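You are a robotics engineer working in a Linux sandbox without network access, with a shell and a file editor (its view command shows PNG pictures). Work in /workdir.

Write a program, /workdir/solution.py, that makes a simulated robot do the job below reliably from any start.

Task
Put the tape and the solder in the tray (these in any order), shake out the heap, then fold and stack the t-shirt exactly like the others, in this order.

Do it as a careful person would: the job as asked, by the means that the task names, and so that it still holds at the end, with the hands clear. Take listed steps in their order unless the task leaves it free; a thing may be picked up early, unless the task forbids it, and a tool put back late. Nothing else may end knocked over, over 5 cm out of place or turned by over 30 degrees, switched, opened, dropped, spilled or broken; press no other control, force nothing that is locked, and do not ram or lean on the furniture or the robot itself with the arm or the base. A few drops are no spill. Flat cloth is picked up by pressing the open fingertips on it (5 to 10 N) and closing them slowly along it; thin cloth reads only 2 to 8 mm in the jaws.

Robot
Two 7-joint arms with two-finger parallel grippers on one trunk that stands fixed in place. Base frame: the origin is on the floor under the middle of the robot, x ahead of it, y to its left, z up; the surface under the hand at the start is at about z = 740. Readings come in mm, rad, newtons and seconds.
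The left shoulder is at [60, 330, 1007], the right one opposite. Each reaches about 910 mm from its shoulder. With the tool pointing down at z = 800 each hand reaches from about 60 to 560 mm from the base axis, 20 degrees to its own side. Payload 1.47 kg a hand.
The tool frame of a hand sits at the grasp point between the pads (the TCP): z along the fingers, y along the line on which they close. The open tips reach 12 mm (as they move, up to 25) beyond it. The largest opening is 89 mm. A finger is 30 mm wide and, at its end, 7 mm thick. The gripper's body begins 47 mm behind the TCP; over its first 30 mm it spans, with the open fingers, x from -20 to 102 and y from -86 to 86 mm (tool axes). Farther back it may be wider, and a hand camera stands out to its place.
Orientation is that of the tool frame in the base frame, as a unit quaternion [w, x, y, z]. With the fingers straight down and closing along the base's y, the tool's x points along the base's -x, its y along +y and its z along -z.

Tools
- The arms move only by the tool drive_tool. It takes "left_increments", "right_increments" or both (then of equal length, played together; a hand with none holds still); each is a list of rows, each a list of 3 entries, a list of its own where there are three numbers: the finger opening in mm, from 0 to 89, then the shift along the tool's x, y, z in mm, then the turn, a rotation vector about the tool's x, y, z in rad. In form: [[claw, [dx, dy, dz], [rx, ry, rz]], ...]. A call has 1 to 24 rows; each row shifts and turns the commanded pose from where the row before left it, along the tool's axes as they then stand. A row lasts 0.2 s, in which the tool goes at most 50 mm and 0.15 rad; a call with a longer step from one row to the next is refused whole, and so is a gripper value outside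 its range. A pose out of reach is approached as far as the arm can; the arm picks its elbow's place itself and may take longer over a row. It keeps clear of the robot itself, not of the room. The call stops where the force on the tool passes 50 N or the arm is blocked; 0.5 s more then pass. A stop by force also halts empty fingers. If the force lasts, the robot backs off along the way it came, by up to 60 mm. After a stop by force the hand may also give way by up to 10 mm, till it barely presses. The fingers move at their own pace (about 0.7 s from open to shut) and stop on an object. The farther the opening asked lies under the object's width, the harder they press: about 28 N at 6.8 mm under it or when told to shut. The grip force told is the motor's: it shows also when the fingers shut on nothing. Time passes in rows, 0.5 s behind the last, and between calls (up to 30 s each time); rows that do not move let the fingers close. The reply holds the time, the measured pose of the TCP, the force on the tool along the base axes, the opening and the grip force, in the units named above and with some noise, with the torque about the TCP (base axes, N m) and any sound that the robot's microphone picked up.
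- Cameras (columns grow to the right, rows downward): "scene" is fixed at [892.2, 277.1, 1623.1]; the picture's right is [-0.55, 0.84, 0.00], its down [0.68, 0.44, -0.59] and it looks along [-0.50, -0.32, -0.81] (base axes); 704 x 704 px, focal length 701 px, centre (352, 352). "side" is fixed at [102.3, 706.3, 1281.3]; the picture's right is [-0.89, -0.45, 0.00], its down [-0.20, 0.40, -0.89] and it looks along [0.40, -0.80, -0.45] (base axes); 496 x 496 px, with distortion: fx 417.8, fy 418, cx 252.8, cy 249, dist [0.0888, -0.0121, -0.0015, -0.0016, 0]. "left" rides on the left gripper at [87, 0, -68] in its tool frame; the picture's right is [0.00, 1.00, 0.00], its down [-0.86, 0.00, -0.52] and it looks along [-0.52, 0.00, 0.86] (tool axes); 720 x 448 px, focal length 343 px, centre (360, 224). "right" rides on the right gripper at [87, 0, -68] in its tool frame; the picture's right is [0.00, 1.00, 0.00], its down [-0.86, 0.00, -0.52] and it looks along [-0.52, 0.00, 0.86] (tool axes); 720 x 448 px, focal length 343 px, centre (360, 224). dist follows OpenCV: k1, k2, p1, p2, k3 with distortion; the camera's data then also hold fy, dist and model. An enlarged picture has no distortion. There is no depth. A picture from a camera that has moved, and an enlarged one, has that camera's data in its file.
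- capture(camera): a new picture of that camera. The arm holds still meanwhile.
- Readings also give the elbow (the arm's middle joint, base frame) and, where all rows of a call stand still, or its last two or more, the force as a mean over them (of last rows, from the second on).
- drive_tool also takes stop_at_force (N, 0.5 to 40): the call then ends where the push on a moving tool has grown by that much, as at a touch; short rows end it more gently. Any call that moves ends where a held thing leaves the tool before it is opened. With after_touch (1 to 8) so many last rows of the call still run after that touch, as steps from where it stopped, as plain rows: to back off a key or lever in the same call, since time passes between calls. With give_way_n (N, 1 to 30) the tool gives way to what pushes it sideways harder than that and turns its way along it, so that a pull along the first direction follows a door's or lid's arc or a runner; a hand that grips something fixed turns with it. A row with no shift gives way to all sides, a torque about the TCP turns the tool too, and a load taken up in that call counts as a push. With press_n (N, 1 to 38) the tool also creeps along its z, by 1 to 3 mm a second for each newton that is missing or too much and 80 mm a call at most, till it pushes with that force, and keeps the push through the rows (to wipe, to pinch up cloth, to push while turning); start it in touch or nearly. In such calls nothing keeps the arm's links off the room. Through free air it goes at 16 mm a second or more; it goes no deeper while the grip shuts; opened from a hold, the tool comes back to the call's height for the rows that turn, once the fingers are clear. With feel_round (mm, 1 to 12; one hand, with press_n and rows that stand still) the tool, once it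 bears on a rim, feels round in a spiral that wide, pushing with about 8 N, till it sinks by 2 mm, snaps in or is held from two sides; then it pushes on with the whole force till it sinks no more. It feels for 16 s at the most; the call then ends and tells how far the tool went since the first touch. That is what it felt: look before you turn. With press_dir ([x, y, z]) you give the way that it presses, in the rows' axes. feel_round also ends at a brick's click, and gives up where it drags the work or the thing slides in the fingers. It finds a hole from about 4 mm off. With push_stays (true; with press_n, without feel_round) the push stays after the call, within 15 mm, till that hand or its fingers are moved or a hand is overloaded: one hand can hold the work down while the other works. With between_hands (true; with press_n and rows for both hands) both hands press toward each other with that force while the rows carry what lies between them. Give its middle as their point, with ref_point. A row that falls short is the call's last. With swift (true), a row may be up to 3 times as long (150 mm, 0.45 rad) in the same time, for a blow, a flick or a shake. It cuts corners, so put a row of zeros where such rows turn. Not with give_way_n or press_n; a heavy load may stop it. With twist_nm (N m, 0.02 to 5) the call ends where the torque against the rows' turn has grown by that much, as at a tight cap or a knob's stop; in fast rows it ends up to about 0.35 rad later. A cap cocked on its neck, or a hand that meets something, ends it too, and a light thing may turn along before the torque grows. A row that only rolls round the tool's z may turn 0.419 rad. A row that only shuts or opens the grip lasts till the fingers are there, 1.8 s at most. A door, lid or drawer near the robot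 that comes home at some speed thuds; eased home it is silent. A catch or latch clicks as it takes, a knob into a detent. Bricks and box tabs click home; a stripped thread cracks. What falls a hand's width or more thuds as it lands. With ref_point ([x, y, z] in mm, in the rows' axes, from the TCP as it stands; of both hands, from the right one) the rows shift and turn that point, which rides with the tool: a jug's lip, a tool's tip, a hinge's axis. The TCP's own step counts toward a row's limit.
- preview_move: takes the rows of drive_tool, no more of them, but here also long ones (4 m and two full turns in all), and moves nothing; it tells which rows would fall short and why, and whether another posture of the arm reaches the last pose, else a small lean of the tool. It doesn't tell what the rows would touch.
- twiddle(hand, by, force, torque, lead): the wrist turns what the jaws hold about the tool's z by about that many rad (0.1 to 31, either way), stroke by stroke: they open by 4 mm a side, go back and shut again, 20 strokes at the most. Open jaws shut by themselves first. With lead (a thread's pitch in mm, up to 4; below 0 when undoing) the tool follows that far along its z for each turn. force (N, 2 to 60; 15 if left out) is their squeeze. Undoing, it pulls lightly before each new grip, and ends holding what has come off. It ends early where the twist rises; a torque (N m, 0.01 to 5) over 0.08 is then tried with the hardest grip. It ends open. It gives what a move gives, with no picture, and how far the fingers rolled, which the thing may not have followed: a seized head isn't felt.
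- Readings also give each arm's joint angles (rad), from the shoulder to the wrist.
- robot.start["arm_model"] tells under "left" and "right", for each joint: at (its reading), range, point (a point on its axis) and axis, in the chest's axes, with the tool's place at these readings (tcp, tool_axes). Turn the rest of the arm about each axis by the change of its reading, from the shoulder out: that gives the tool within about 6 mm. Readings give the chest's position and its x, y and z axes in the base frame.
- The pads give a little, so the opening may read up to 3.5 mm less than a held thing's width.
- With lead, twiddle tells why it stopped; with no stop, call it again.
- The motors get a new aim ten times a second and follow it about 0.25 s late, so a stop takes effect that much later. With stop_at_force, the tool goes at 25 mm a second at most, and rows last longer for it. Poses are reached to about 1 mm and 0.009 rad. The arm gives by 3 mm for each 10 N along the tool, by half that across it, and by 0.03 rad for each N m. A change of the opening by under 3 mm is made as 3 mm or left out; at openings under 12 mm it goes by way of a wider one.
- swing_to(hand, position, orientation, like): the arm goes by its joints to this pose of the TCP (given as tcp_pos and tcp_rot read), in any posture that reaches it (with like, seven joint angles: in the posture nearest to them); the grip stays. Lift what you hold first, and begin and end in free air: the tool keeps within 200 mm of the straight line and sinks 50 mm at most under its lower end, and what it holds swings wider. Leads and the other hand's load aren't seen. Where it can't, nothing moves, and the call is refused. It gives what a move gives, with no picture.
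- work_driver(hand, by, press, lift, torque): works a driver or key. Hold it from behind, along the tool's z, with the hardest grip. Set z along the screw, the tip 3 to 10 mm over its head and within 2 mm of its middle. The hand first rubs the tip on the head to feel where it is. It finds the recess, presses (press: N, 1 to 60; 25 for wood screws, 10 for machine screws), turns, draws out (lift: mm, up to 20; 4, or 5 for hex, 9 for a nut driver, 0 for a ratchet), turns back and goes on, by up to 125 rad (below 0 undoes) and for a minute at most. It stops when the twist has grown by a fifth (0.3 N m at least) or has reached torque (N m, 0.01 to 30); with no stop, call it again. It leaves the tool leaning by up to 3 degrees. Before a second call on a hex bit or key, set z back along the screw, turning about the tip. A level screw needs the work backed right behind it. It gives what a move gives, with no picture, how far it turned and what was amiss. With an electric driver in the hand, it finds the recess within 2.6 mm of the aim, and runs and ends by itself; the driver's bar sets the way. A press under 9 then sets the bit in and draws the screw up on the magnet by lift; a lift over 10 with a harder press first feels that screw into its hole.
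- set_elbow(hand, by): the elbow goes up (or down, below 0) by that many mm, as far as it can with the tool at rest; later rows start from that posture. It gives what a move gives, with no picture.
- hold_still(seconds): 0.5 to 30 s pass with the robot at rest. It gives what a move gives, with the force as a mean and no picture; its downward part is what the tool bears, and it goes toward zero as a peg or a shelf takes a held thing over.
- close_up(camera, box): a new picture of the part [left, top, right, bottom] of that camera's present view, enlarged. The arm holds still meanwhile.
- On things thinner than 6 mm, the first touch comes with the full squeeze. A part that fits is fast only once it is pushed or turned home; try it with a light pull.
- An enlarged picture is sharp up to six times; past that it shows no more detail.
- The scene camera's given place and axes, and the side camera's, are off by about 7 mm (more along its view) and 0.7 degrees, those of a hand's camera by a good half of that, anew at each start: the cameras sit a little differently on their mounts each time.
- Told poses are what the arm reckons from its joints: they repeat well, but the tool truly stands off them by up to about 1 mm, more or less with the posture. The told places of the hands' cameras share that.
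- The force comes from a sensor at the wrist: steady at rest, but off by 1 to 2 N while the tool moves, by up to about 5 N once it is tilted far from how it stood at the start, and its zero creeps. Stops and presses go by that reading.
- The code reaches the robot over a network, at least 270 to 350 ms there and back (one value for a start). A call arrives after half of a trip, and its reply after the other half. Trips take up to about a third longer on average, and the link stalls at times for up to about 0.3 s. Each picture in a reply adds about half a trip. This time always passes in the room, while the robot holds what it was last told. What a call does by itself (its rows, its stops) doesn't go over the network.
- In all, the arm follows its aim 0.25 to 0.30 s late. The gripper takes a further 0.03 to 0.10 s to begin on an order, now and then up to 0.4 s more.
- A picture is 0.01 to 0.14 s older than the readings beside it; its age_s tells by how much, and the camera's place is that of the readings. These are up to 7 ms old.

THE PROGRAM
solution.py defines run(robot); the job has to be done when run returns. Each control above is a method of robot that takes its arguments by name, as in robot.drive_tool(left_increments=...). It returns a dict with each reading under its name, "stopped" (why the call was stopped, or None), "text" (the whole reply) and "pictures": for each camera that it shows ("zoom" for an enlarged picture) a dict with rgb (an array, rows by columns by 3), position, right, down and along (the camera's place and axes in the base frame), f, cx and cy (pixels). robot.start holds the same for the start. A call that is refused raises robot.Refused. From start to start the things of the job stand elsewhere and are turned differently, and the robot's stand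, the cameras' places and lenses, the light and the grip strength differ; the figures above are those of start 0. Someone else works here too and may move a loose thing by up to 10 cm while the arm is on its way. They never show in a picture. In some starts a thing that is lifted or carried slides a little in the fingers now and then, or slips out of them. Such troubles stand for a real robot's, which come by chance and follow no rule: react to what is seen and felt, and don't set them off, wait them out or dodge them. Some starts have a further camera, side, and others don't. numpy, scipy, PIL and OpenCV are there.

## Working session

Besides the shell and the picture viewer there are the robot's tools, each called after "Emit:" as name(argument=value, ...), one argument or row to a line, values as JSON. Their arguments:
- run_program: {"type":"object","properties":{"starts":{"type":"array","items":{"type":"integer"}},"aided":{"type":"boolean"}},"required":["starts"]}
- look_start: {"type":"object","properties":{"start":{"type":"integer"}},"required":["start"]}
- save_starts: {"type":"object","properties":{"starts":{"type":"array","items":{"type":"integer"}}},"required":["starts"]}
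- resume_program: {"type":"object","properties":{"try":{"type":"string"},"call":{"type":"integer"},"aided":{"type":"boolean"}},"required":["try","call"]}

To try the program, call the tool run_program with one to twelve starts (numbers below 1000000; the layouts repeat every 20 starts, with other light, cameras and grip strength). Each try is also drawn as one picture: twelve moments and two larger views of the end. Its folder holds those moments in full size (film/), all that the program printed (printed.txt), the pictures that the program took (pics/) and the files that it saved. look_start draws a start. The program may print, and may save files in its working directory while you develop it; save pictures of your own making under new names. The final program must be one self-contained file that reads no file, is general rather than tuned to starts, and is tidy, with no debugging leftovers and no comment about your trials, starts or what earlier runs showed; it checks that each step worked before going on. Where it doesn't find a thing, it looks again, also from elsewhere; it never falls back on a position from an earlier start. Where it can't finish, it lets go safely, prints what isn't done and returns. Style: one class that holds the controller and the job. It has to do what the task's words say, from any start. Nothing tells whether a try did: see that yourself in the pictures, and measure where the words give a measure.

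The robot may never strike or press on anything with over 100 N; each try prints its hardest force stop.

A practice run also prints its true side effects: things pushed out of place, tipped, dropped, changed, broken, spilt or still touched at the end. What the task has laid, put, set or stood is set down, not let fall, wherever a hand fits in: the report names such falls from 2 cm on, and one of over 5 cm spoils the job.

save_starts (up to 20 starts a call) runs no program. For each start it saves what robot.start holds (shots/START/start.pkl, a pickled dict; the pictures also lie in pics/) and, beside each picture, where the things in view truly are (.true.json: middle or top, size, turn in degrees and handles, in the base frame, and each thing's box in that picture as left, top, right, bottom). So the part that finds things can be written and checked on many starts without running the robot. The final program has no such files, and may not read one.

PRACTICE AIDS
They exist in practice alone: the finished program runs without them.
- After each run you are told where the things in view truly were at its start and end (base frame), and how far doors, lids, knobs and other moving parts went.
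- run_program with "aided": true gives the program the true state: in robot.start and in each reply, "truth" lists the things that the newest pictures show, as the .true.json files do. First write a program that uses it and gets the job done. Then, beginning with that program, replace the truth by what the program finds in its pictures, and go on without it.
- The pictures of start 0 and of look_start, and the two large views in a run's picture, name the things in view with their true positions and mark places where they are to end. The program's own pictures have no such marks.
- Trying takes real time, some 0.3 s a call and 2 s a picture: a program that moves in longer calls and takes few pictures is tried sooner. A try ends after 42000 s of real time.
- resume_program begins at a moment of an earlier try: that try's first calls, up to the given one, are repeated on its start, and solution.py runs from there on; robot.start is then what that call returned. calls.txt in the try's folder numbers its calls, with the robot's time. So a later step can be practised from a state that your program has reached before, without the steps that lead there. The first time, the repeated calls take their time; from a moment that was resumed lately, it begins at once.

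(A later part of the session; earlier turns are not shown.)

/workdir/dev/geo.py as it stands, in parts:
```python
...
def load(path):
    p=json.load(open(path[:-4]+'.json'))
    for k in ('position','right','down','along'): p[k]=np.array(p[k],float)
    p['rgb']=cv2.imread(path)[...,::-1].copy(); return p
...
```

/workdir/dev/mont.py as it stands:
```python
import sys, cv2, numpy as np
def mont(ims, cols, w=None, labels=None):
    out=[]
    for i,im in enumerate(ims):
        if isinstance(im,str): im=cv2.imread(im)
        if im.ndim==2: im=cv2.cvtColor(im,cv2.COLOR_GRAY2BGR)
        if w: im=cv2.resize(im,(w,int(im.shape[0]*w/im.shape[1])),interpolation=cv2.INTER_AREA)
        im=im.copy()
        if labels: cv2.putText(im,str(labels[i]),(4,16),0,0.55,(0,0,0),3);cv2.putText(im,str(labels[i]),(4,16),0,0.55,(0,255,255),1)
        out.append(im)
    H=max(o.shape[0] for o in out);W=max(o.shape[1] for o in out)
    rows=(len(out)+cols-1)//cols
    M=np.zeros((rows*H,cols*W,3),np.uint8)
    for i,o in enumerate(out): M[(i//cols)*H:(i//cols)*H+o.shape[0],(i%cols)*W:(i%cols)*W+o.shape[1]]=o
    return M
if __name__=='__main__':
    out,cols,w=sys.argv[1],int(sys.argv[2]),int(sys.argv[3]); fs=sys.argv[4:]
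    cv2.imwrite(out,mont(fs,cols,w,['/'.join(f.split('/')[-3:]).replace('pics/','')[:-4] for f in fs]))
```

View /workdir/view/a.png

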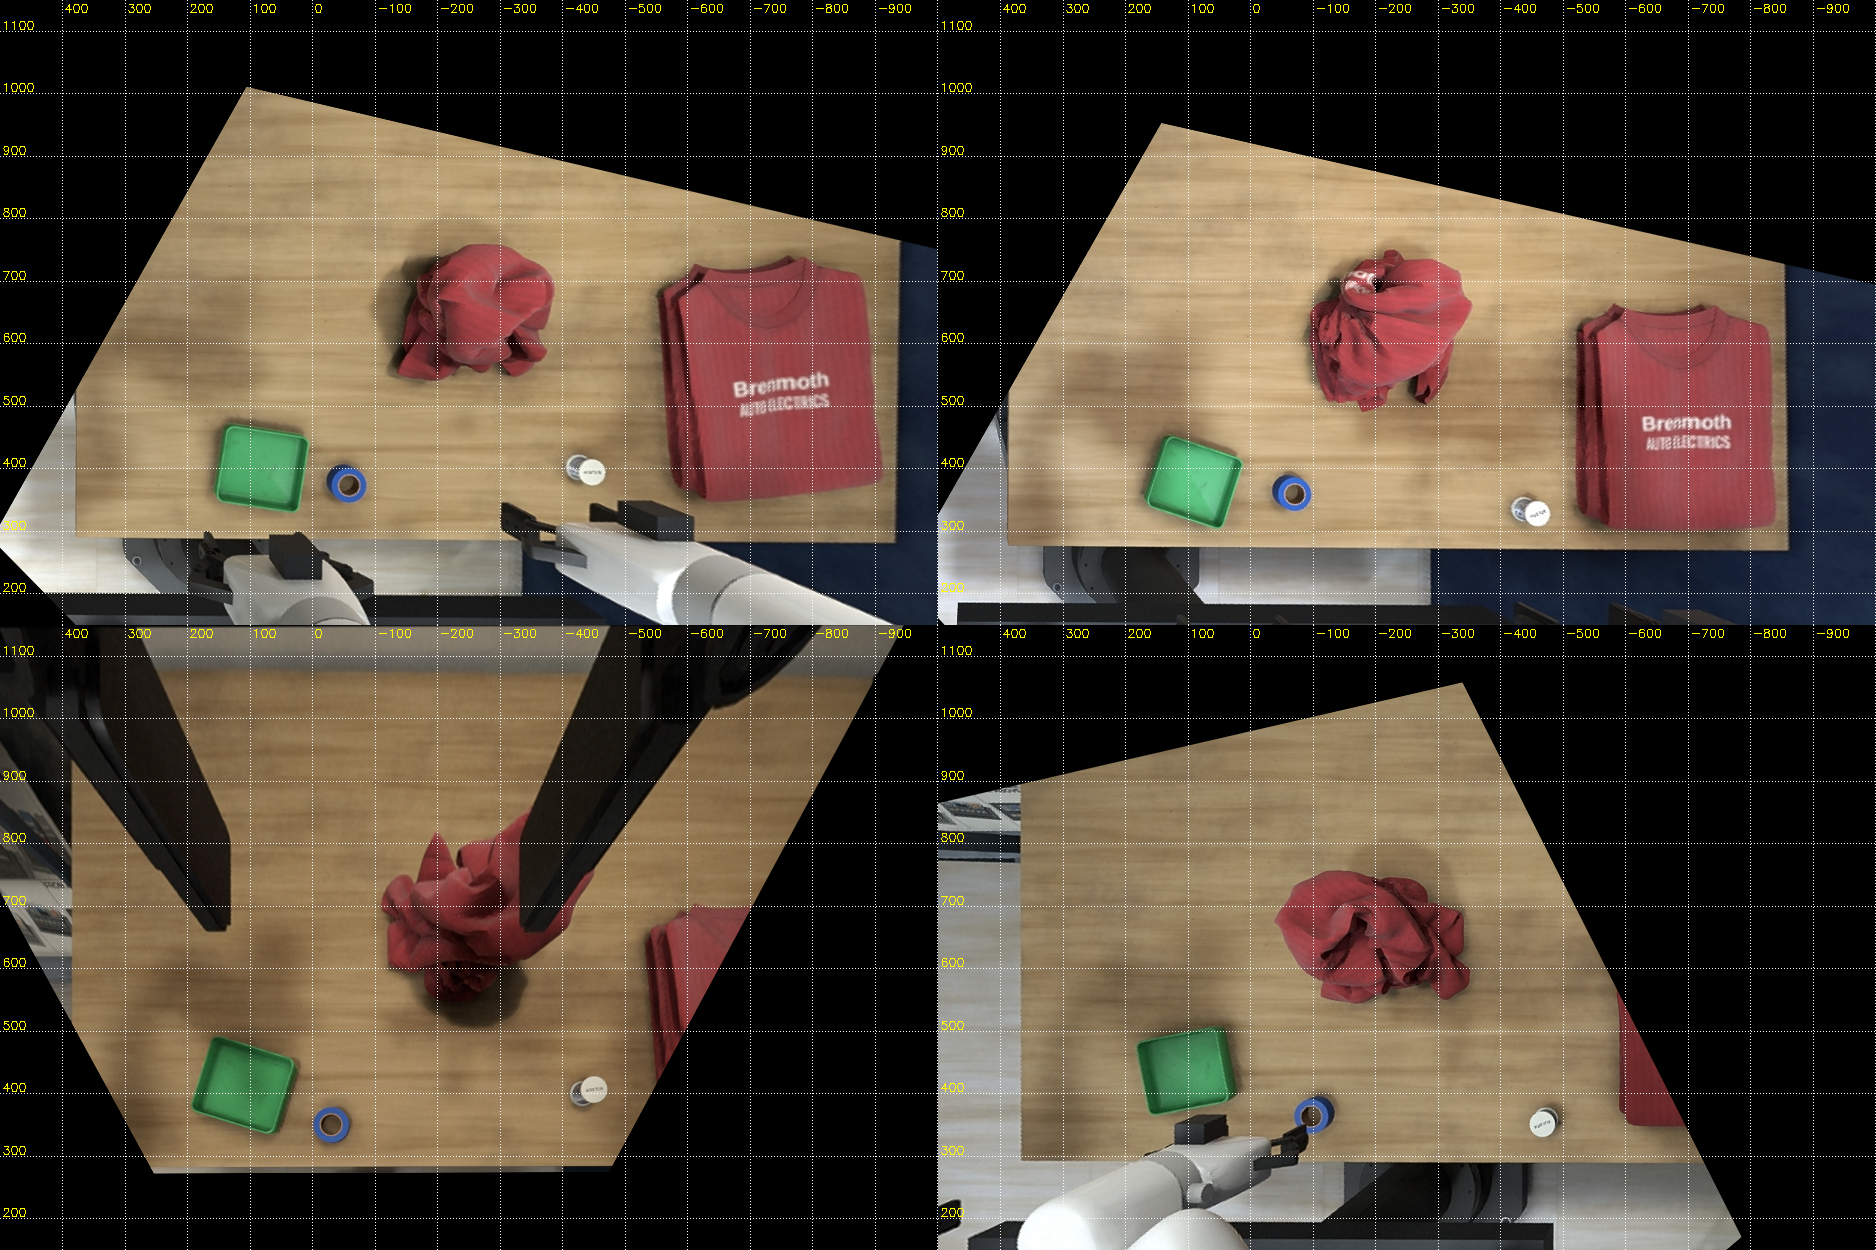

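```bash
cd /workdir; cat > solution.py <<'E'
import os, sys, time
import numpy as np
from scipy.spatial.transform import Rotation as Rot

def frame(yaw=0., tilt=0., toward=0.):
    """tool down, turned by yaw about z, then leaned by tilt so fingers point toward azimuth `toward` (deg)"""
    R0=np.diag([-1.,1.,-1.])
    a=np.radians(toward)
    return Rot.from_rotvec(np.radians(tilt)*np.array([np.sin(a),-np.cos(a),0])).as_matrix()@Rot.from_euler('z',yaw,degrees=True).as_matrix()@R0

class B:
    def __init__(s,robot):
        s.robot=robot; s.last=robot.start; s.claw={h:min(89,robot.start[h+'_width']) for h in ('left','right')}
    def pos(s,h): return np.array(s.last[h+'_tcp_pos'])
    def rot(s,h):
        w,x,y,z=s.last[h+'_tcp_rot']; return Rot.from_quat([x,y,z,w]).as_matrix()
    def move(s,goals,step=45,turn=.14,**kw):
        n=1
        for h,(p,R,c) in goals.items():
            n=max(n,np.linalg.norm(np.array(p)-s.pos(h))/step,np.linalg.norm(Rot.from_matrix(s.rot(h).T@R).as_rotvec())/turn)
        n=int(np.ceil(n)); rows={}
        for h,(p,R,c) in goals.items():
            if c is not None: s.claw[h]=c
            d=(np.array(p)-s.pos(h))/n; w=Rot.from_matrix(s.rot(h).T@R).as_rotvec()/n; Rk=s.rot(h); rr=[]
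            for k in range(n):
                rr.append([s.claw[h],(Rk.T@d).tolist(),w.tolist()]); Rk=Rk@Rot.from_rotvec(w).as_matrix()
            rows[h]=rr
        for k in range(0,n,24):
            t=time.time()
            s.last=s.robot.drive_tool(**{h+'_increments':r[k:k+24] for h,r in rows.items()},**kw)
            print('move',n,'rows real %.1f'%(time.time()-t),'clock',s.last['clock'],s.last['stopped'],list(s.last['pictures']),{h:(np.round(s.pos(h)-goals[h][0],1).tolist(),s.last[h+'_width'],s.last[h+'_wrist_force']) for h in goals})
            if s.last['stopped']: break
    def shot(s,c):
        t=time.time(); r=s.robot.capture(camera=c); print('cap',c,'%.1f'%(time.time()-t),r['clock']); return r

def run(robot):
    print(os.getcwd(), os.listdir('.'), sys.version, os.cpu_count(), os.path.exists('/workdir/dev/geo.py'))
    print([m for m in dir(robot) if not m.startswith('_')])
    b=B(robot)
    print(robot.start['truth'])
    b.move({'right':([560,-680,1150],frame(0,-20,0),89)})
    print(b.last['text'])
    r=b.shot('right'); print(r['text'])
    r=robot.close_up(camera='right',box=[180,60,540,340]); print(r['text'],{k:(v if k!='rgb' else v.shape) for k,v in r['pictures']['zoom'].items()})
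    b.move({'right':([641,-260,1000],frame(0,0,0),89)})
    b.move({'right':([641,-260,830],frame(0,0,0),89)})
    b.move({'right':([641,-260,830],frame(0,0,0),0)})
    b.shot('scene')
    b.move({'right':([600,-260,1200],frame(0,30,0),0)})
    b.shot('scene');b.shot('side')
    b.move({'right':([600,-200,1500],frame(0,90,0),0)})
    r=b.shot('scene');b.shot('side')
    print(r['text']); print(r['truth'])
E
```

```text
(no output)
```

Emit:
run_program(
  starts=[7],
  aided=true,
)

```text
start 7: the program crashed; ended at 4 s after 2 calls; force stops 0; side effects: none; picture: runs/003_start7/film.png
truly, at the start (base frame, mm): tape middle [380.0, -46.0, 749.0], turned -57.0 degrees; tray top [406.0, 91.0, 744.0], turned -99.0 degrees; solder middle [405.0, -417.0, 752.0], turned 90.0 degrees; red t-shirt middle [651.0, -219.0, 793.0], its own corners (two of the hem, then the upper outer ends) [[556.0, -192.0, 742.0], [605.0, -211.0, 741.0], [553.0, -301.0, 753.0], [573.0, -267.0, 744.0]], the middle of its top edge [675.0, -218.0, 833.0], 12% lying open; tray middle [406.0, 91.0, 753.0], turned -99.0 degrees
truly, at the end (base frame, mm): tape middle [380.0, -46.0, 749.0], turned -57.0 degrees; tray top [406.0, 91.0, 744.0], turned -99.0 degrees; solder middle [405.0, -417.0, 752.0], turned 90.0 degrees; red t-shirt middle [651.0, -219.0, 793.0], its own corners (two of the hem, then the upper outer ends) [[556.0, -192.0, 742.0], [605.0, -211.0, 741.0], [553.0, -301.0, 753.0], [573.0, -267.0, 744.0]], the middle of its top edge [675.0, -218.0, 833.0], 12% lying open; tray middle [406.0, 91.0, 753.0], turned -99.0 degrees; folded red t-shirt middle [551.0, -691.0, 769.0], turned -83.0 degrees; folded red t-shirt middle [565.0, -678.0, 749.0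], turned -86.0 degrees
5.3.0] 2 True
['Refused', 'start']
[{'name': 'tape', 'centre': [380.0, -46.0, 749.0], 'size': [54.0, 54.0, 19.0], 'yaw': -57.0, 'tilt': 0, 'foot_top_z': [740.0, 759.0]}, {'name': 'tray', 'top': [406.0, 91.0, 744.0], 'size': [120.0, 110.0], 'yaw': -99.0}, {'name': 'solder', 'centre': [405.0, -417.0, 752.0], 'size': [40.0, 40.0, 25.0], 'yaw': 90.0, 'tilt': 0, 'foot_top_z': [740.0, 765.0]}, {'name': 'red t-shirt', 'centre': [651.0, -219.0, 793.0], 'corners': [[555.0, -117.0, 762.0], [566.0, -337.0, 743.0], [689.0, -333.0, 755.0], [729.0, -131.0, 858.0]], 'top_z': 900.0, 'own_corners': [[556.0, -192.0, 742.0], [605.0, -211.0, 741.0], [553.0, -301.0, 753.0], [573.0, -267.0, 744.0]], 'lies_open': 0.12, 'neck': [675.0, -218.0, 833.0]}, {'name': 'tray', 'centre': [406.0, 91.0, 753.0], 'size': [130.0, 120.0, 26.0], 'yaw': -99.0, 'tilt': 0, 'foot_top_z': [740.0, 766.0]}]
move 13 rows real 2.2 clock 3.2 None [] {'right': ([-27.6, 131.5, -30.8], 88.8, [0.3, 0.3, 0.0])}
clock: 3.2
left_tcp_pos: [418.2, 199.0, 1046.6]
left_tcp_rot: [0.001, 0.001, 1.0, 0.0]
left_wrist_force: [0.0, 0.3, 0.0]
left_ft_torque: [-0.05, 0.0, 0.0]
left_width: 88.8
left_finger_force: 0.0
left_joint angles: [1.372, -0.531, -0.808, 2.131, -0.38, 1.405, -2.44]
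left_elbow: [74.0, 452.1, 1277.9]
right_tcp_pos: [532.4, -548.5, 1119.2]
right_tcp_rot: [-0.132, 0.001, 0.991, -0.001]
right_wrist_force: [0.3, 0.3, 0.0]
right_ft_torque: [-0.01, 0.04, 0.01]
right_width: 88.8
right_finger_force: 0.0
right_joint angles: [2.244, -1.091, -1.098, 0.82, -1.468, 2.492, -3.056]
right_elbow: [251.9, -495.1, 1162.9]
right hand out of reach, approached as far as the arm can: row 10 (row 10: joint 7 at its end (1 is at the shoulder); short by 6.0 mm and 0.0 rad)
right joints allow a turn about the tool's z of: [6.109, 0.0]
chest position: [0.0, 0.0, 1007.1]
chest axes: [[1.0, -0.0001, -0.0001], [0.0001, 1.0, -0.0001], [0.0001, 0.0001, 1.0]]
Traceback (most recent call last):
  File "solution.py", line 43, in run
    r=b.shot('right'); print(r['text'])
  File "solution.py", line 34, in shot
    t=time.time(); r=s.robot.capture(camera=c); print('cap',c,'%.1f'%(time.time()-t),r['clock']); return r
                                                                                     ~^^^^^^^^^
KeyError: 'clock'
```

```bash
cd /workdir; ls runs/003_start7 runs/003_start7/*; cat runs/003_start7/calls.txt | cut -c1-300; head -c 600 runs/003_start7/printed.txt
python3 - <<'E'
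s=open('solution.py').read()
s=s.replace("%(time.time()-t),r['clock']); return r","%(time.time()-t),list(r)); return r")
s=s.replace("b.move({'right':([560,-680,1150],frame(0,-20,0),89)})","b.move({'right':([500,-680,1100],frame(-60,0,0),89)})")
s=s.replace("    print(robot.start['truth'])\n","")
open('solution.py','w').write(s)
E
```

```text
runs/003_start7/calls.txt
runs/003_start7/film.png
runs/003_start7/printed.txt
runs/003_start7/solution.py

runs/003_start7:
calls.txt
film
film.png
pics
printed.txt
solution.py

runs/003_start7/film:
00_0s.png
01_0s.png
02_0s.png
03_0s.png
04_0s.png
05_0s.png
06_4s.png
07_4s.png
08_4s.png
09_4s.png
10_4s.png
11_4s.png

runs/003_start7/pics:
000_left.json
000_left.png
000_right.json
000_right.png
000_scene.json
000_scene.png
000_side.json
000_side.png
002_right.json
002_right.png
1 3.2 s drive_tool
2 3.5 s capture
/workdir/runs/003_start7 ['.link', 'solution.py', 'printed.txt', 'pics'] 3.13.15 (main, Aug  5 2026, 12:25:43) [GCC 15.3.0] 2 True
['Refused', 'start']
[{'name': 'tape', 'centre': [380.0, -46.0, 749.0], 'size': [54.0, 54.0, 19.0], 'yaw': -57.0, 'tilt': 0, 'foot_top_z': [740.0, 759.0]}, {'name': 'tray', 'top': [406.0, 91.0, 744.0], 'size': [120.0, 110.0], 'yaw': -99.0}, {'name': 'solder', 'centre': [405.0, -417.0, 752.0], 'size': [40.0, 40.0, 25.0], 'yaw': 90.0, 'tilt': 0, 'foot_top_z': [740.0, 765.0]}, {'name': 'red t-shirt', 'centre': [651.0, -219.0, 793.0], 'corners': [[555.0, -117.0, 762.0]
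```

Emit:
run_program(
  starts=[7],
  aided=true,
)

```text
start 7: the program ran to its end; ended at 20 s after 13 calls; force stops 0; side effects: shirt is still touched; picture: runs/004_start7/film.png
truly, at the start (base frame, mm): tape middle [380.0, -46.0, 749.0], turned -57.0 degrees; tray top [406.0, 91.0, 744.0], turned -99.0 degrees; solder middle [405.0, -417.0, 752.0], turned 90.0 degrees; red t-shirt middle [651.0, -219.0, 793.0], its own corners (two of the hem, then the upper outer ends) [[556.0, -192.0, 742.0], [605.0, -211.0, 741.0], [553.0, -301.0, 753.0], [573.0, -267.0, 744.0]], the middle of its top edge [675.0, -218.0, 833.0], 12% lying open; tray middle [406.0, 91.0, 753.0], turned -99.0 degrees
truly, at the end (base frame, mm): tape middle [380.0, -46.0, 749.0], turned -57.0 degrees; tray top [406.0, 91.0, 744.0], turned -99.0 degrees; solder middle [405.0, -417.0, 752.0], turned 90.0 degrees; red t-shirt middle [650.0, -194.0, 1249.0], its own corners (two of the hem, then the upper outer ends) [[693.0, -161.0, 873.0], [646.0, -255.0, 995.0], [590.0, -209.0, 1368.0], [604.0, -172.0, 1121.0]], the middle of its top edge [618.0, -181.0, 1481.0], 6% lying open; tray middle [406.0, 91.0, 753.0], turned -99.0 degrees
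2.1, 1277.9]
right_tcp_pos: [500.4, -680.1, 1099.8]
right_tcp_rot: [-0.001, 0.499, 0.866, 0.002]
right_wrist_force: [0.1, 0.0, 0.0]
right_ft_torque: [0.0, 0.0, -0.01]
right_width: 88.8
right_finger_force: 0.0
right_joint angles: [0.019, 0.508, -1.042, 1.211, 0.436, 1.653, -3.021]
right_elbow: [226.9, -372.1, 1249.9]
right joints allow a turn about the tool's z of: [6.283, 0.0]
chest position: [-0.1, 0.0, 1007.1]
chest axes: [[1.0, 0.0, 0.0], [0.0, 1.0, 0.0], [0.0, 0.0, 1.0]]
cap right 0.6 ['stopped', 'text', 'taken', 'truth', 'pictures']
taken
1.60 times; it has an f, cx and cy of its own {'position': array([ 457. , -605.5, 1167.4]), 'right': array([0.8656, 0.5007, 0.0024]), 'down': array([ 0.4275, -0.7414,  0.5172]), 'along': array([ 0.2608, -0.4467, -0.8559]), 'f': 548.5, 'cx': 360.0, 'cy': 262.4, 'age_s': 0.084, 'rgb': (448, 720, 3)}
move 11 rows real 2.1 clock 7.5 None [] {'right': ([1.0, -0.6, -1.0], 88.8, [0.0, -0.1, -0.2])}
move 4 rows real 24.3 clock 9.9 None [] {'right': ([-0.5, 0.0, 1.1], 88.8, [-0.4, -0.1, 0.3])}
move 1 rows real 22.9 clock 11.5 None [] {'right': ([-0.4, -0.1, -0.1], 18.0, [-0.2, -0.2, 0.4])}
cap scene 5.5 ['stopped', 'text', 'taken', 'truth', 'pictures']
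move 9 rows real 35.7 clock 14.7 None [] {'right': ([-0.2, 0.3, -1.3], 8.4, [0.2, 0.2, -1.4])}
cap scene 3.8 ['stopped', 'text', 'taken', 'truth', 'pictures']
cap side 6.0 ['stopped', 'text', 'taken', 'truth', 'pictures']
move 8 rows real 39.7 clock 18.9 None [] {'right': ([-1.2, -0.4, 0.7], 8.4, [-0.4, 0.1, -0.9])}
cap scene 4.3 ['stopped', 'text', 'taken', 'truth', 'pictures']
cap side 6.4 ['stopped', 'text', 'taken', 'truth', 'pictures']
taken
[{'name': 'tape', 'centre': [380.0, -46.0, 749.0], 'size': [54.0, 54.0, 19.0], 'yaw': -57.0, 'tilt': 0, 'foot_top_z': [740.0, 759.0]}, {'name': 'tray', 'top': [406.0, 91.0, 744.0], 'size': [120.0, 110.0], 'yaw': -99.0}, {'name': 'solder', 'centre': [405.0, -417.0, 752.0], 'size': [40.0, 40.0, 25.0], 'yaw': 90.0, 'tilt': 0, 'foot_top_z': [740.0, 765.0]}, {'name': 'red t-shirt', 'centre': [651.0, -190.0, 1250.0], 'corners': [[586.0, -164.0, 1196.0], [623.0, -278.0, 1368.0], [760.0, -204.0, 919.0], [662.0, -101.0, 1063.0]], 'top_z': 1548.0, 'own_corners': [[706.0, -160.0, 873.0], [642.0, -243.0, 994.0], [590.0, -205.0, 1368.0], [607.0, -165.0, 1121.0]], 'lies_open': 0.06, 'neck': [618.0, -181.0, 1481.0]}, {'name': 'tray', 'centre': [406.0, 91.0, 753.0], 'size': [130.0, 120.0, 26.0], 'yaw': -99.0, 'tilt': 0, 'foot_top_z': [740.0, 766.0]}]
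```

View /workdir/runs/004_start7/film.png

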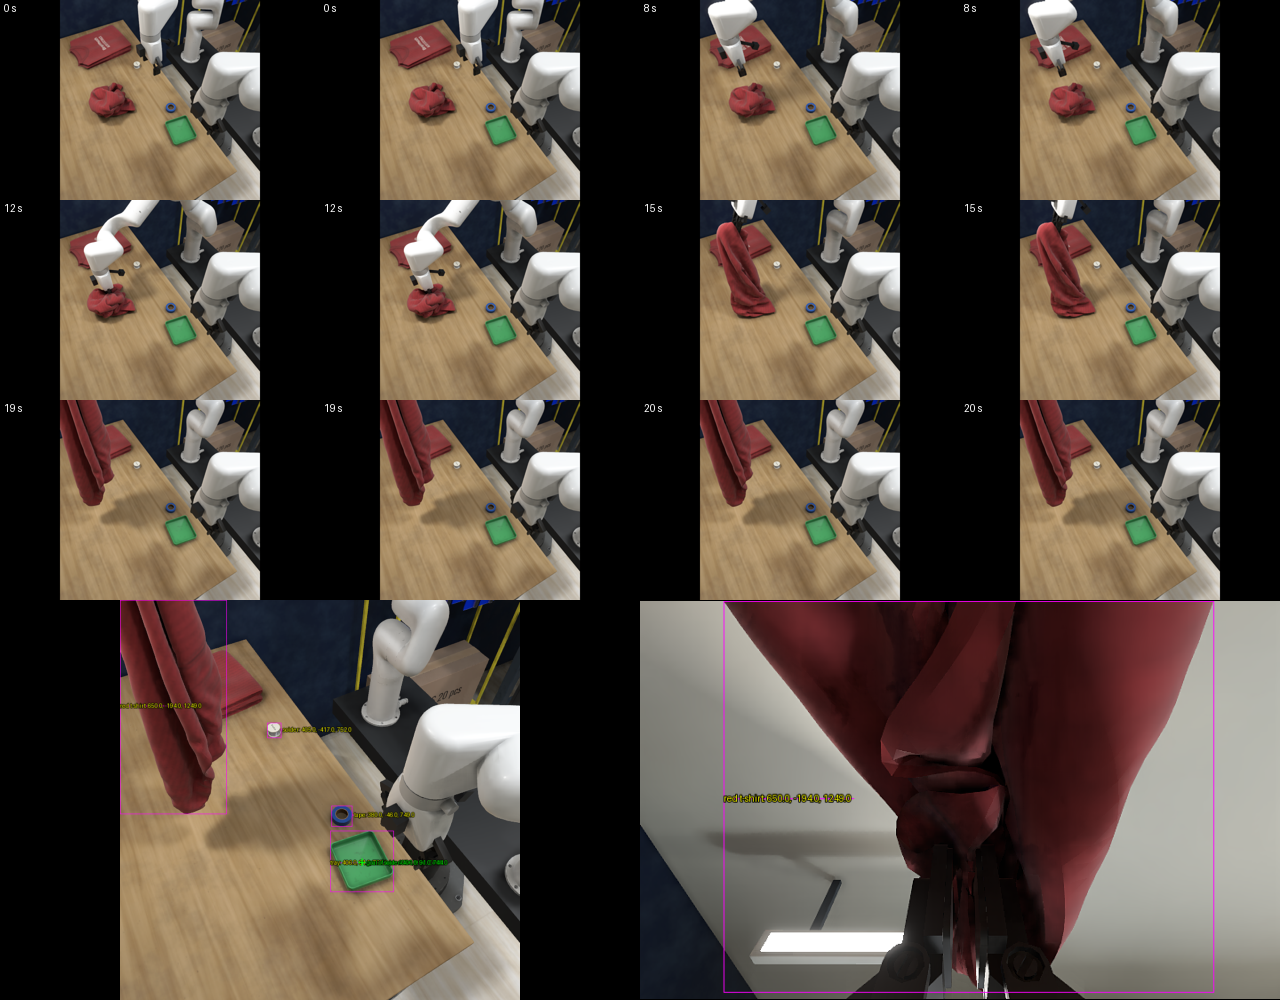

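```bash
cd /workdir; ls runs/004_start7/pics; python3 dev/mont.py view/a.png 3 640 $(ls runs/004_start7/pics/*.png | grep -v 000_)
```

```text
000_left.json
000_left.png
000_right.json
000_right.png
000_scene.json
000_scene.png
000_side.json
000_side.png
002_right.json
002_right.png
003_zoom.json
003_zoom.png
008_scene.json
008_scene.png
010_scene.json
010_scene.png
011_side.json
011_side.png
013_scene.json
013_scene.png
014_side.json
014_side.png
```

View /workdir/view/a.png

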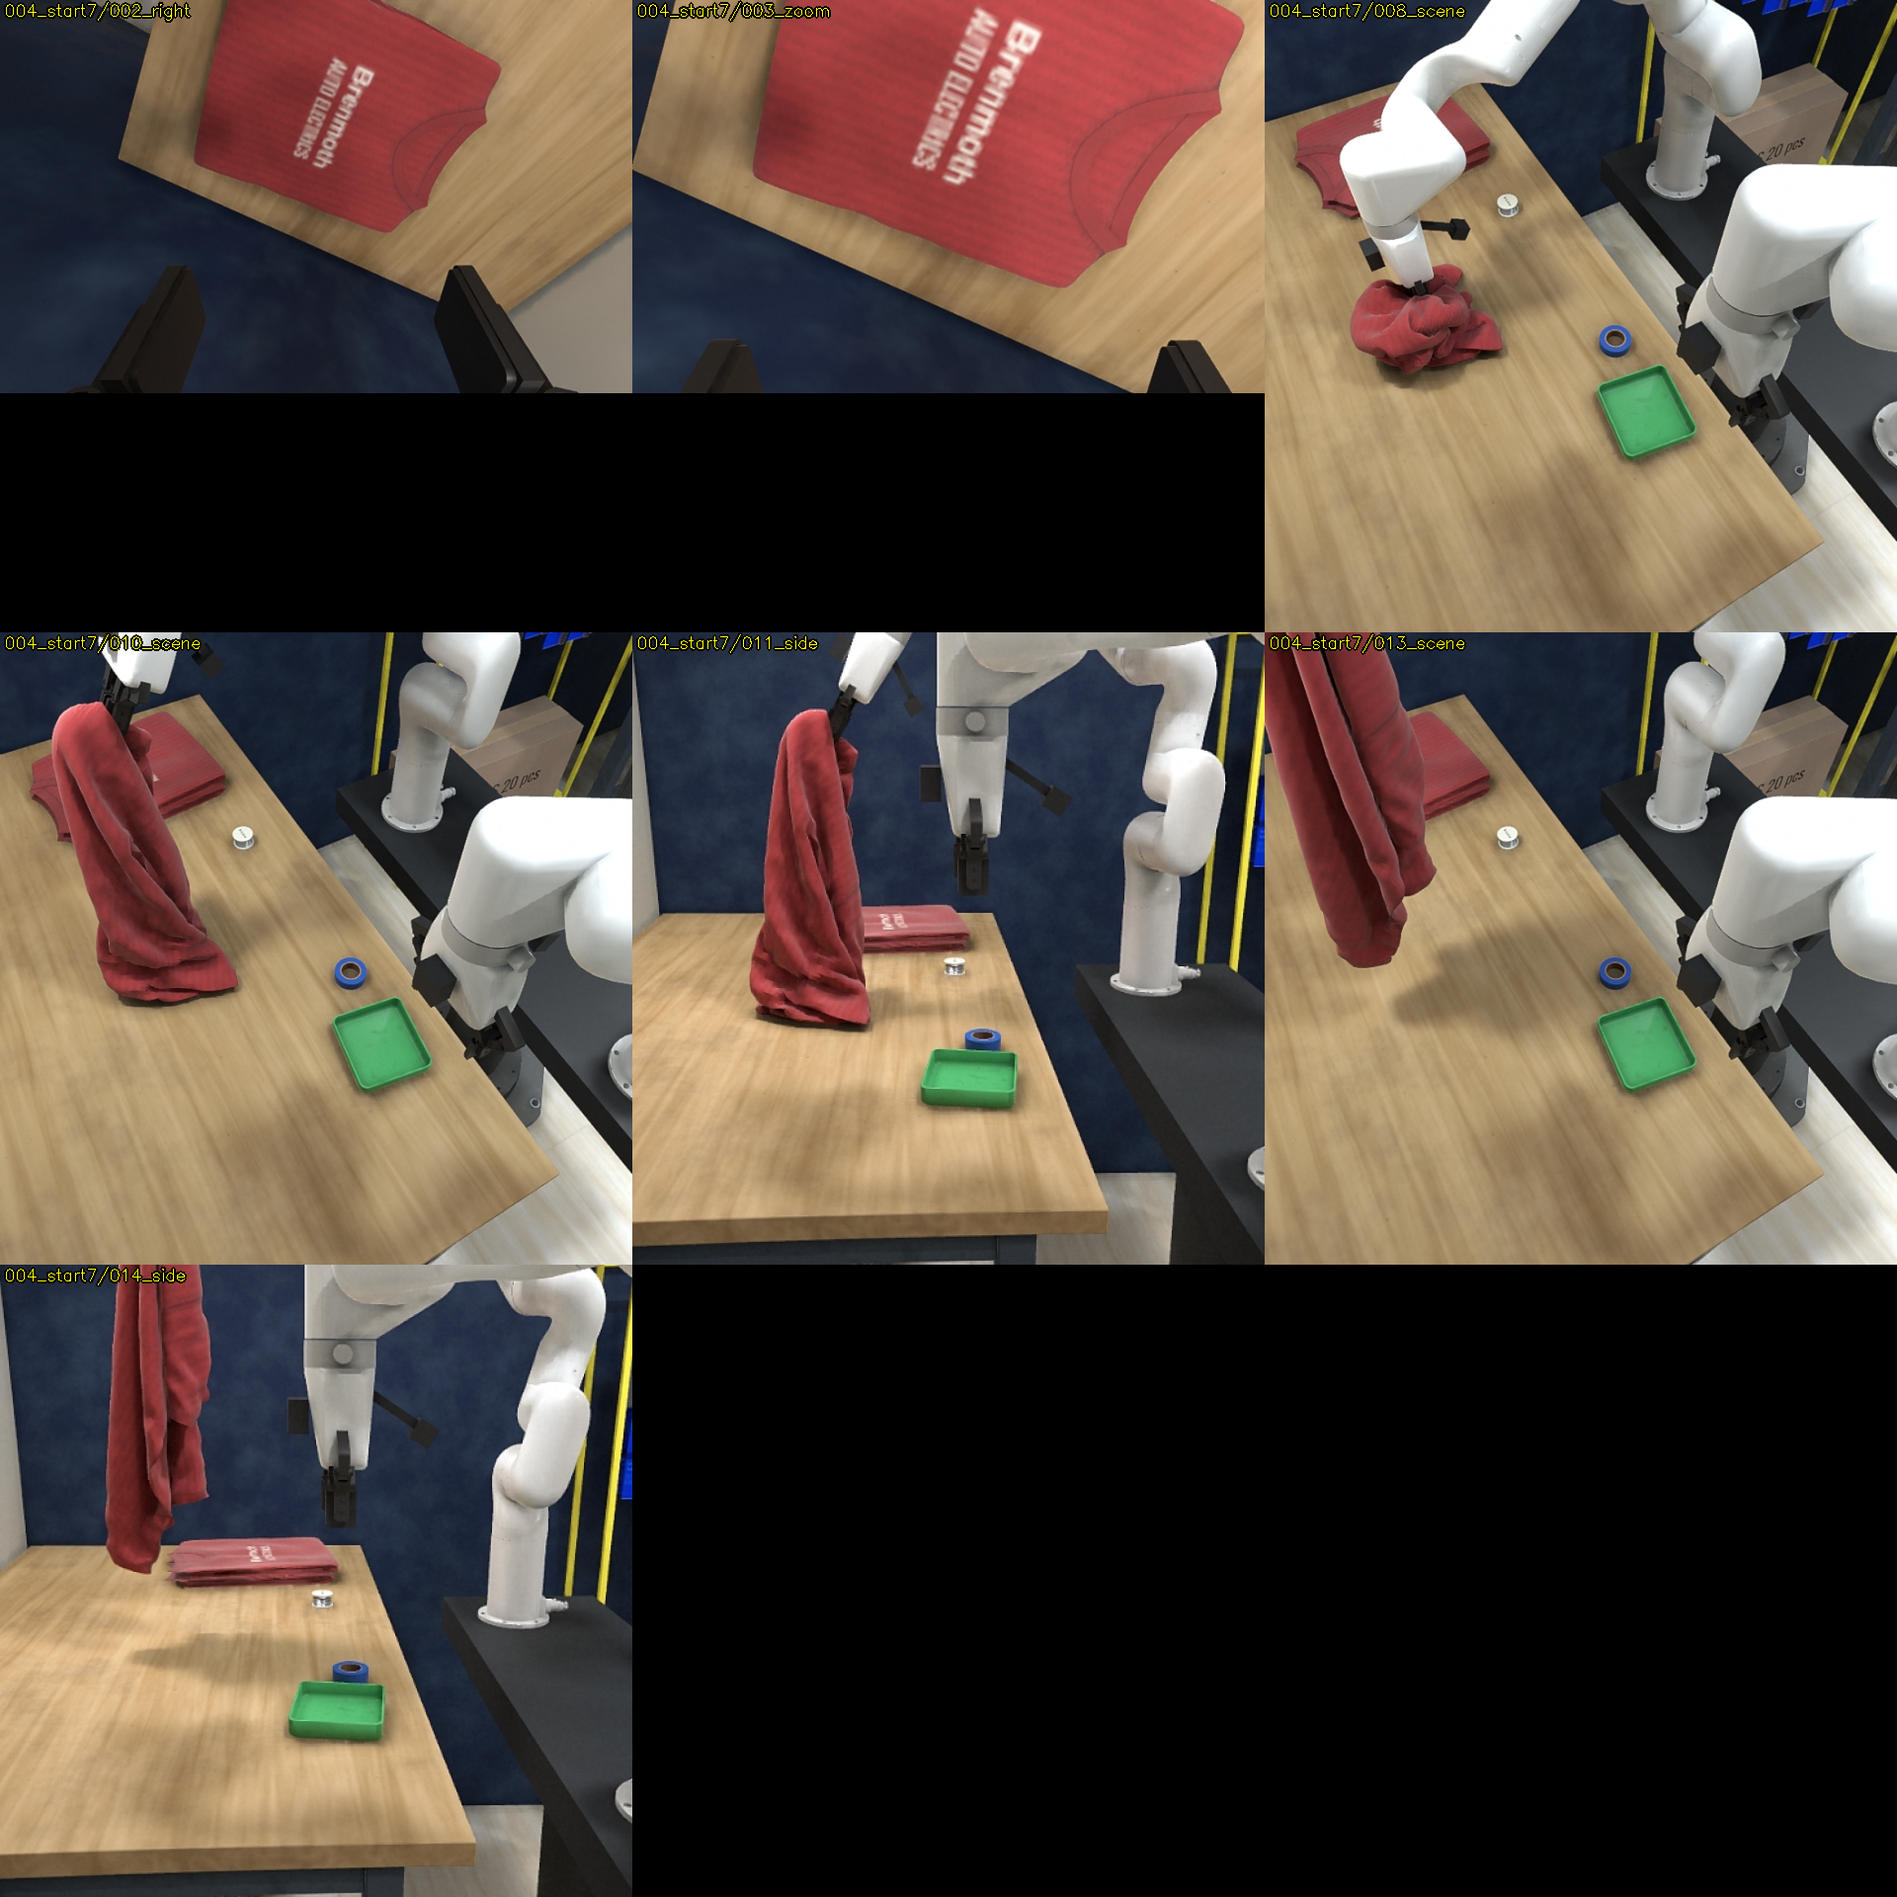

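```bash
cd /workdir; which gcc cc g++ clang tcc rustc go node; python3 -c "
import importlib,pkgutil
print(sorted(m.name for m in pkgutil.iter_modules() if 'site-packages' in str(m.module_finder)))"; lscpu | grep -E 'Model name|Flags' | cut -c1-400
cat > dev/kin.py <<'E'
import numpy as np, pickle
from scipy.spatial.transform import Rotation as Rot
def frame(yaw=0., tilt=0., toward=0.):
    R0=np.diag([-1.,1.,-1.]); a=np.radians(toward)
    return Rot.from_rotvec(np.radians(tilt)*np.array([np.sin(a),-np.cos(a),0])).as_matrix()@Rot.from_euler('z',yaw,degrees=True).as_matrix()@R0
def rod(a,t):
    K=np.array([[0,-a[2],a[1]],[a[2],0,-a[0]],[-a[1],a[0],0]]); return np.eye(3)+np.sin(t)*K+(1-np.cos(t))*K@K
class Arm:
    def __init__(s,st,h):
        m=st['arm_model'][h]; c=np.array(st['chest position'])
        s.q0=np.array(m['at']); s.lim=np.array(m['range']); s.pt=np.array(m['point'])+c; s.ax=np.array(m['axis']); s.ax/=np.linalg.norm(s.ax,axis=1)[:,None]
        s.tcp=np.array(m['tcp'])+c; s.R=Rot.from_matrix(np.array(m['tool_axes']).T).as_matrix()
    def fk(s,q):
        R=np.eye(3); t=np.zeros(3); P=[];A=[]
        for i in range(7):
            P.append(R@s.pt[i]+t); A.append(R@s.ax[i])
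            Q=rod(s.ax[i],q[i]-s.q0[i]); t=t+R@(s.pt[i]-Q@s.pt[i]); R=R@Q
        return R@s.tcp+t,R@s.R,np.array(P),np.array(A)
    def ik(s,p,R,q=None,it=60):
        q=(s.q0 if q is None else q).copy(); mid=s.lim.mean(1); half=(s.lim[:,1]-s.lim[:,0])/2
        for k in range(it):
            x,Q,P,A=s.fk(q); e=np.r_[(p-x)/300,Rot.from_matrix(R@Q.T).as_rotvec()]
            if np.linalg.norm(e)<1e-3: break
            J=np.vstack([np.cross(A,x-P).T/300,A.T]); n=np.linalg.norm(e); e=e*min(1,.3/n)
            w=np.ones(7)
            for _ in range(3):
                Jw=J*w; dq=w*(Jw.T@np.linalg.solve(Jw@Jw.T+1e-3*np.eye(6),e))
                bad=((q+dq>s.lim[:,1]-.02)&(dq>0))|((q+dq<s.lim[:,0]+.02)&(dq<0))
                if not (bad&(w>0)).any(): break
                w[bad]=0
            q=np.clip(q+dq,s.lim[:,0]+.02,s.lim[:,1]-.02)
        x,Q,P,A=s.fk(q)
        return q,np.linalg.norm(p-x)+300*np.linalg.norm(Rot.from_matrix(R@Q.T).as_rotvec())
st=pickle.load(open('/workdir/shots/0/start.pkl','rb'))
ARM={h:Arm(st,h) for h in ('left','right')}
if __name__=='__main__':
    a=ARM['right']; print(a.fk(np.array([0.019, 0.508, -1.042, 1.211, 0.436, 1.653, -3.021]))[:2])
    print(a.fk(np.array([2.244, -1.091, -1.098, 0.82, -1.468, 2.492, -3.056]))[0])
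    for h in ARM:
        a=ARM[h]; print(h); x,Q,P,A=a.fk(np.zeros(7)); print(np.round(P),np.round(A,2),x,np.round(Q,2))
E
python3 dev/kin.py
```

```text
['OpenGL', 'PIL', 'absl', 'etils', 'fsspec', 'glfw', 'importlib_resources', 'mujoco', 'numpy', 'scipy', 'typing_extensions', 'zipp']
(array([ 499.76188675, -680.73078886, 1099.79075291]), array([[-5.00487488e-01,  8.65742216e-01, -1.63993050e-03],
       [ 8.65732947e-01,  5.00489805e-01,  4.05203726e-03],
       [ 4.32878822e-03,  6.08252084e-04, -9.99990446e-01]]))
[ 532.2136709  -548.92981362 1119.27535348]
left
[[  60.  330. 1007.]
 [  60.  330. 1007.]
 [  60.  330. 1300.]
 [ 113.  330. 1300.]
 [  35.  330. 1643.]
 [  35.  330. 1643.]
 [ -41.  330. 1740.]] [[ 0.  0. -1.]
 [ 0.  1.  0.]
 [-0.  0. -1.]
 [-0.  1.  0.]
 [-0. -0. -1.]
 [-0.  1.  0.]
 [ 0.  0. -1.]] [ -40.87536207  330.00011253 1889.37140206] [[-1. -0. -0.]
 [ 0. -1. -0.]
 [-0. -0.  1.]]
right
[[  60. -330. 1007.]
 [  60. -330. 1007.]
 [  60. -330. 1300.]
 [ 112. -330. 1300.]
 [  35. -330. 1643.]
 [  35. -330. 1643.]
 [ -41. -330. 1739.]] [[ 0.  0.  1.]
 [-0.  1.  0.]
 [ 0. -0.  1.]
 [-0.  1. -0.]
 [ 0.  0.  1.]
 [-0.  1. -0.]
 [ 0.  0.  1.]] [ -41.02005628 -330.05180217 1889.29377413] [[-1.  0.  0.]
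 [-0. -1.  0.]
 [ 0.  0.  1.]]which: no gcc in (/usr/local/sbin:/usr/local/bin:/usr/sbin:/usr/bin:/sbin:/bin)
which: no cc in (/usr/local/sbin:/usr/local/bin:/usr/sbin:/usr/bin:/sbin:/bin)
which: no g++ in (/usr/local/sbin:/usr/local/bin:/usr/sbin:/usr/bin:/sbin:/bin)
which: no clang in (/usr/local/sbin:/usr/local/bin:/usr/sbin:/usr/bin:/sbin:/bin)
which: no tcc in (/usr/local/sbin:/usr/local/bin:/usr/sbin:/usr/bin:/sbin:/bin)
which: no rustc in (/usr/local/sbin:/usr/local/bin:/usr/sbin:/usr/bin:/sbin:/bin)
which: no go in (/usr/local/sbin:/usr/local/bin:/usr/sbin:/usr/bin:/sbin:/bin)
which: no node in (/usr/local/sbin:/usr/local/bin:/usr/sbin:/usr/bin:/sbin:/bin)
bash: lscpu: command not found
```

```bash
cd /workdir; cat > dev/base.py <<'E'
import os, sys, time, pickle
import numpy as np
from scipy.spatial.transform import Rotation as Rot
from kin import frame, Arm
SH={'left':np.array([60,330.,1007]),'right':np.array([60,-330.,1007])}
def out(az,tilt=0,spin=0):
    """camera on the side `az`(+spin), fingers leaning toward az"""
    return frame(az+180+spin,tilt,az)
def azim(h,p): return np.degrees(np.arctan2(p[1]-SH[h][1],p[0]-SH[h][0]))
def which(robot):
    p=robot.start['pictures']['scene']['position']
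    for i in range(20):
        s=pickle.load(open(f'/workdir/shots/{i}/start.pkl','rb'))
        if np.allclose(s['pictures']['scene']['position'],p,atol=1): return i
class B:
    def __init__(s,robot):
        s.robot=robot; s.last=robot.start; s.claw={h:(89 if robot.start[h+'_width']>85 else 0 if robot.start[h+'_finger_force']>5 else robot.start[h+'_width']) for h in SH}
        st=pickle.load(open('/workdir/shots/0/start.pkl','rb'))
        s.arm={h:Arm(st,h) for h in SH}; s.t0=time.time(); s.t=s.t0; s.truth=robot.start.get('truth')
    def pos(s,h): return np.array(s.last[h+'_tcp_pos'])
    def q(s,h): return np.array(s.last[h+'_joint angles'])
    def rot(s,h):
        w,x,y,z=s.last[h+'_tcp_rot']; return Rot.from_quat([x,y,z,w]).as_matrix()
    def log(s,what,hands):
        t=time.time(); r=s.last
        extra=[l for l in r['text'].split('\n') if not any(l.startswith(k) for k in ('clock','left_','right_','chest')) and 'allow a turn' not in l]
        print('%s real %.0f (+%.0f) clock %.1f'%(what,t-s.t0,t-s.t,r['clock']),r['stopped'] or '',' | '.join('%s %s w%.1f F%s'%(h[0],np.round(s.pos(h)).astype(int).tolist(),r[h+'_width'],r[h+'_wrist_force']) for h in hands),extra or '',flush=True); s.t=t
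    def rows(s,h,way):
        """way: list of (p,R,claw)"""
        p,R=s.pos(h),s.rot(h); rr=[]
        for p1,R1,c in way:
            if c is not None: s.claw[h]=c
            rr.append([float(s.claw[h]),(R.T@(np.array(p1)-p)).tolist(),Rot.from_matrix(R.T@R1).as_rotvec().tolist()]); p,R=np.array(p1),R1
        return rr
    def play(s,ways,**kw):
        rows={h:s.rows(h,w) for h,w in ways.items()}; n=len(next(iter(rows.values())))
        for k in range(0,n,24):
            s.last=s.robot.drive_tool(**{h+'_increments':r[k:k+24] for h,r in rows.items()},**kw)
            s.log('rows %d'%n,ways)
            if s.last['stopped']: break
    def path(s,legs,step=48,turn=.145,**kw):
        """legs: list of {hand:(p,R,claw)} (+ optional 'n' or 'step')"""
        hands=[h for h in SH if any(h in g for g in legs)]
        cur={h:(s.pos(h),s.rot(h)) for h in hands}; ways={h:[] for h in hands}
        for g in legs:
            n=g.get('n',1); tgt={}
            for h in hands:
                p,R,c=g.get(h,(None,None,None)); p=cur[h][0] if p is None else np.array(p,float); R=cur[h][1] if R is None else R
                w=Rot.from_matrix(cur[h][1].T@R).as_rotvec(); tgt[h]=(p,R,c,w)
                n=max(n,np.linalg.norm(p-cur[h][0])/g.get('step',step),np.linalg.norm(w)/turn)
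            n=int(np.ceil(n))
            for h in hands:
                p,R,c,w=tgt[h]
                ways[h]+=[(cur[h][0]+(p-cur[h][0])*k/n,cur[h][1]@Rot.from_rotvec(w*k/n).as_matrix(),c) for k in range(1,n+1)]; cur[h]=(p,R)
        s.play(ways,**kw)
    def move(s,h,p=None,R=None,c=None,**kw): s.path([{h:(p,R,c)}],**kw)
    def swing(s,h,p,R):
        p=np.array(p,float); sg=1 if h=='right' else -1
        q,e=s.arm[h].ik(p,R,np.array([sg*np.radians(azim(h,p)),0,0,1.8,0,1.3,0.]),200)
        x,y,z,w=Rot.from_matrix(R).as_quat()
        s.last=s.robot.swing_to(hand=h,position=p.tolist(),orientation=[w,x,y,z],like=q.tolist()); s.log('swing e%.1f'%e,[h]); print('   q',s.q(h),np.round(q,2))
    def wait(s,t): s.last=s.robot.hold_still(seconds=t); s.log('wait',SH)
    def shot(s,*cs):
        for c in cs:
            r=s.robot.capture(camera=c); s.truth=r.get('truth'); t=time.time(); print('cap',c,'+%.0f'%(t-s.t)); s.t=t
        if s.truth:
            for t in s.truth:
                if t['name']=='red t-shirt': print('   ',{k:(np.round(v).astype(int).tolist() if isinstance(v,list) else v) for k,v in t.items() if k!='name'})
        return r['pictures'][c]
    def zoom(s,c,box):
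        r=s.robot.close_up(camera=c,box=box); return r['pictures']['zoom']
    def thing(s,name): return [t for t in s.truth if t['name']==name and 'centre' in t][0]
E
cat > solution.py <<'E'
import sys; sys.path.insert(0,'/workdir/dev')
from base import *
def run(robot):
    b=B(robot); i=which(robot); print('start',i,time.strftime('%X'))
    if i==7: pile(b)
    else: heap(b)
    print(time.strftime('%X'))
def pile(b):
    b.swing('right',[560,-690,1050],out(-20,20))
    b.shot('right'); print(b.truth)
    b.move('right',[600,-690,1050],out(0,25))
    b.shot('right')
    b.move('right',[480,-690,830],out(0,0))
    b.move('right',[480,-690,760],stop_at_force=4)
    b.path([{'right':(None,None,c)} for c in (80,70,60,50,40,30,20,10,0)],press_n=7)
    b.shot('scene','right')
    b.move('right',[480,-690,900])
    b.shot('scene','side'); print(b.truth)
def heap(b):
    c=np.array(b.thing('red t-shirt')['centre'])
    b.swing('left',[420,330,1150],out(-55,70))
    b.swing('right',[600,-260,1050],out(0,20))
    b.shot('right')
    R=out(10,0)
    b.path([{'right':([c[0],c[1],950],R,89)},{'right':([c[0],c[1],c[2]+25],R,89)},{'right':(None,None,0)},{'right':([600,-230,1250],out(10,40),0)},{'right':([600,-230,1560],out(10,80),0)}])
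    p=b.pos('right'); R=b.rot('right')
    b.play({'right':[(p+[0,0,d],R,0) for d in (-90,0,-90,0,-90,0,0)]},swift=True)
    b.wait(1)
    b.shot('left','scene')
E
```

```text
(no output)
```

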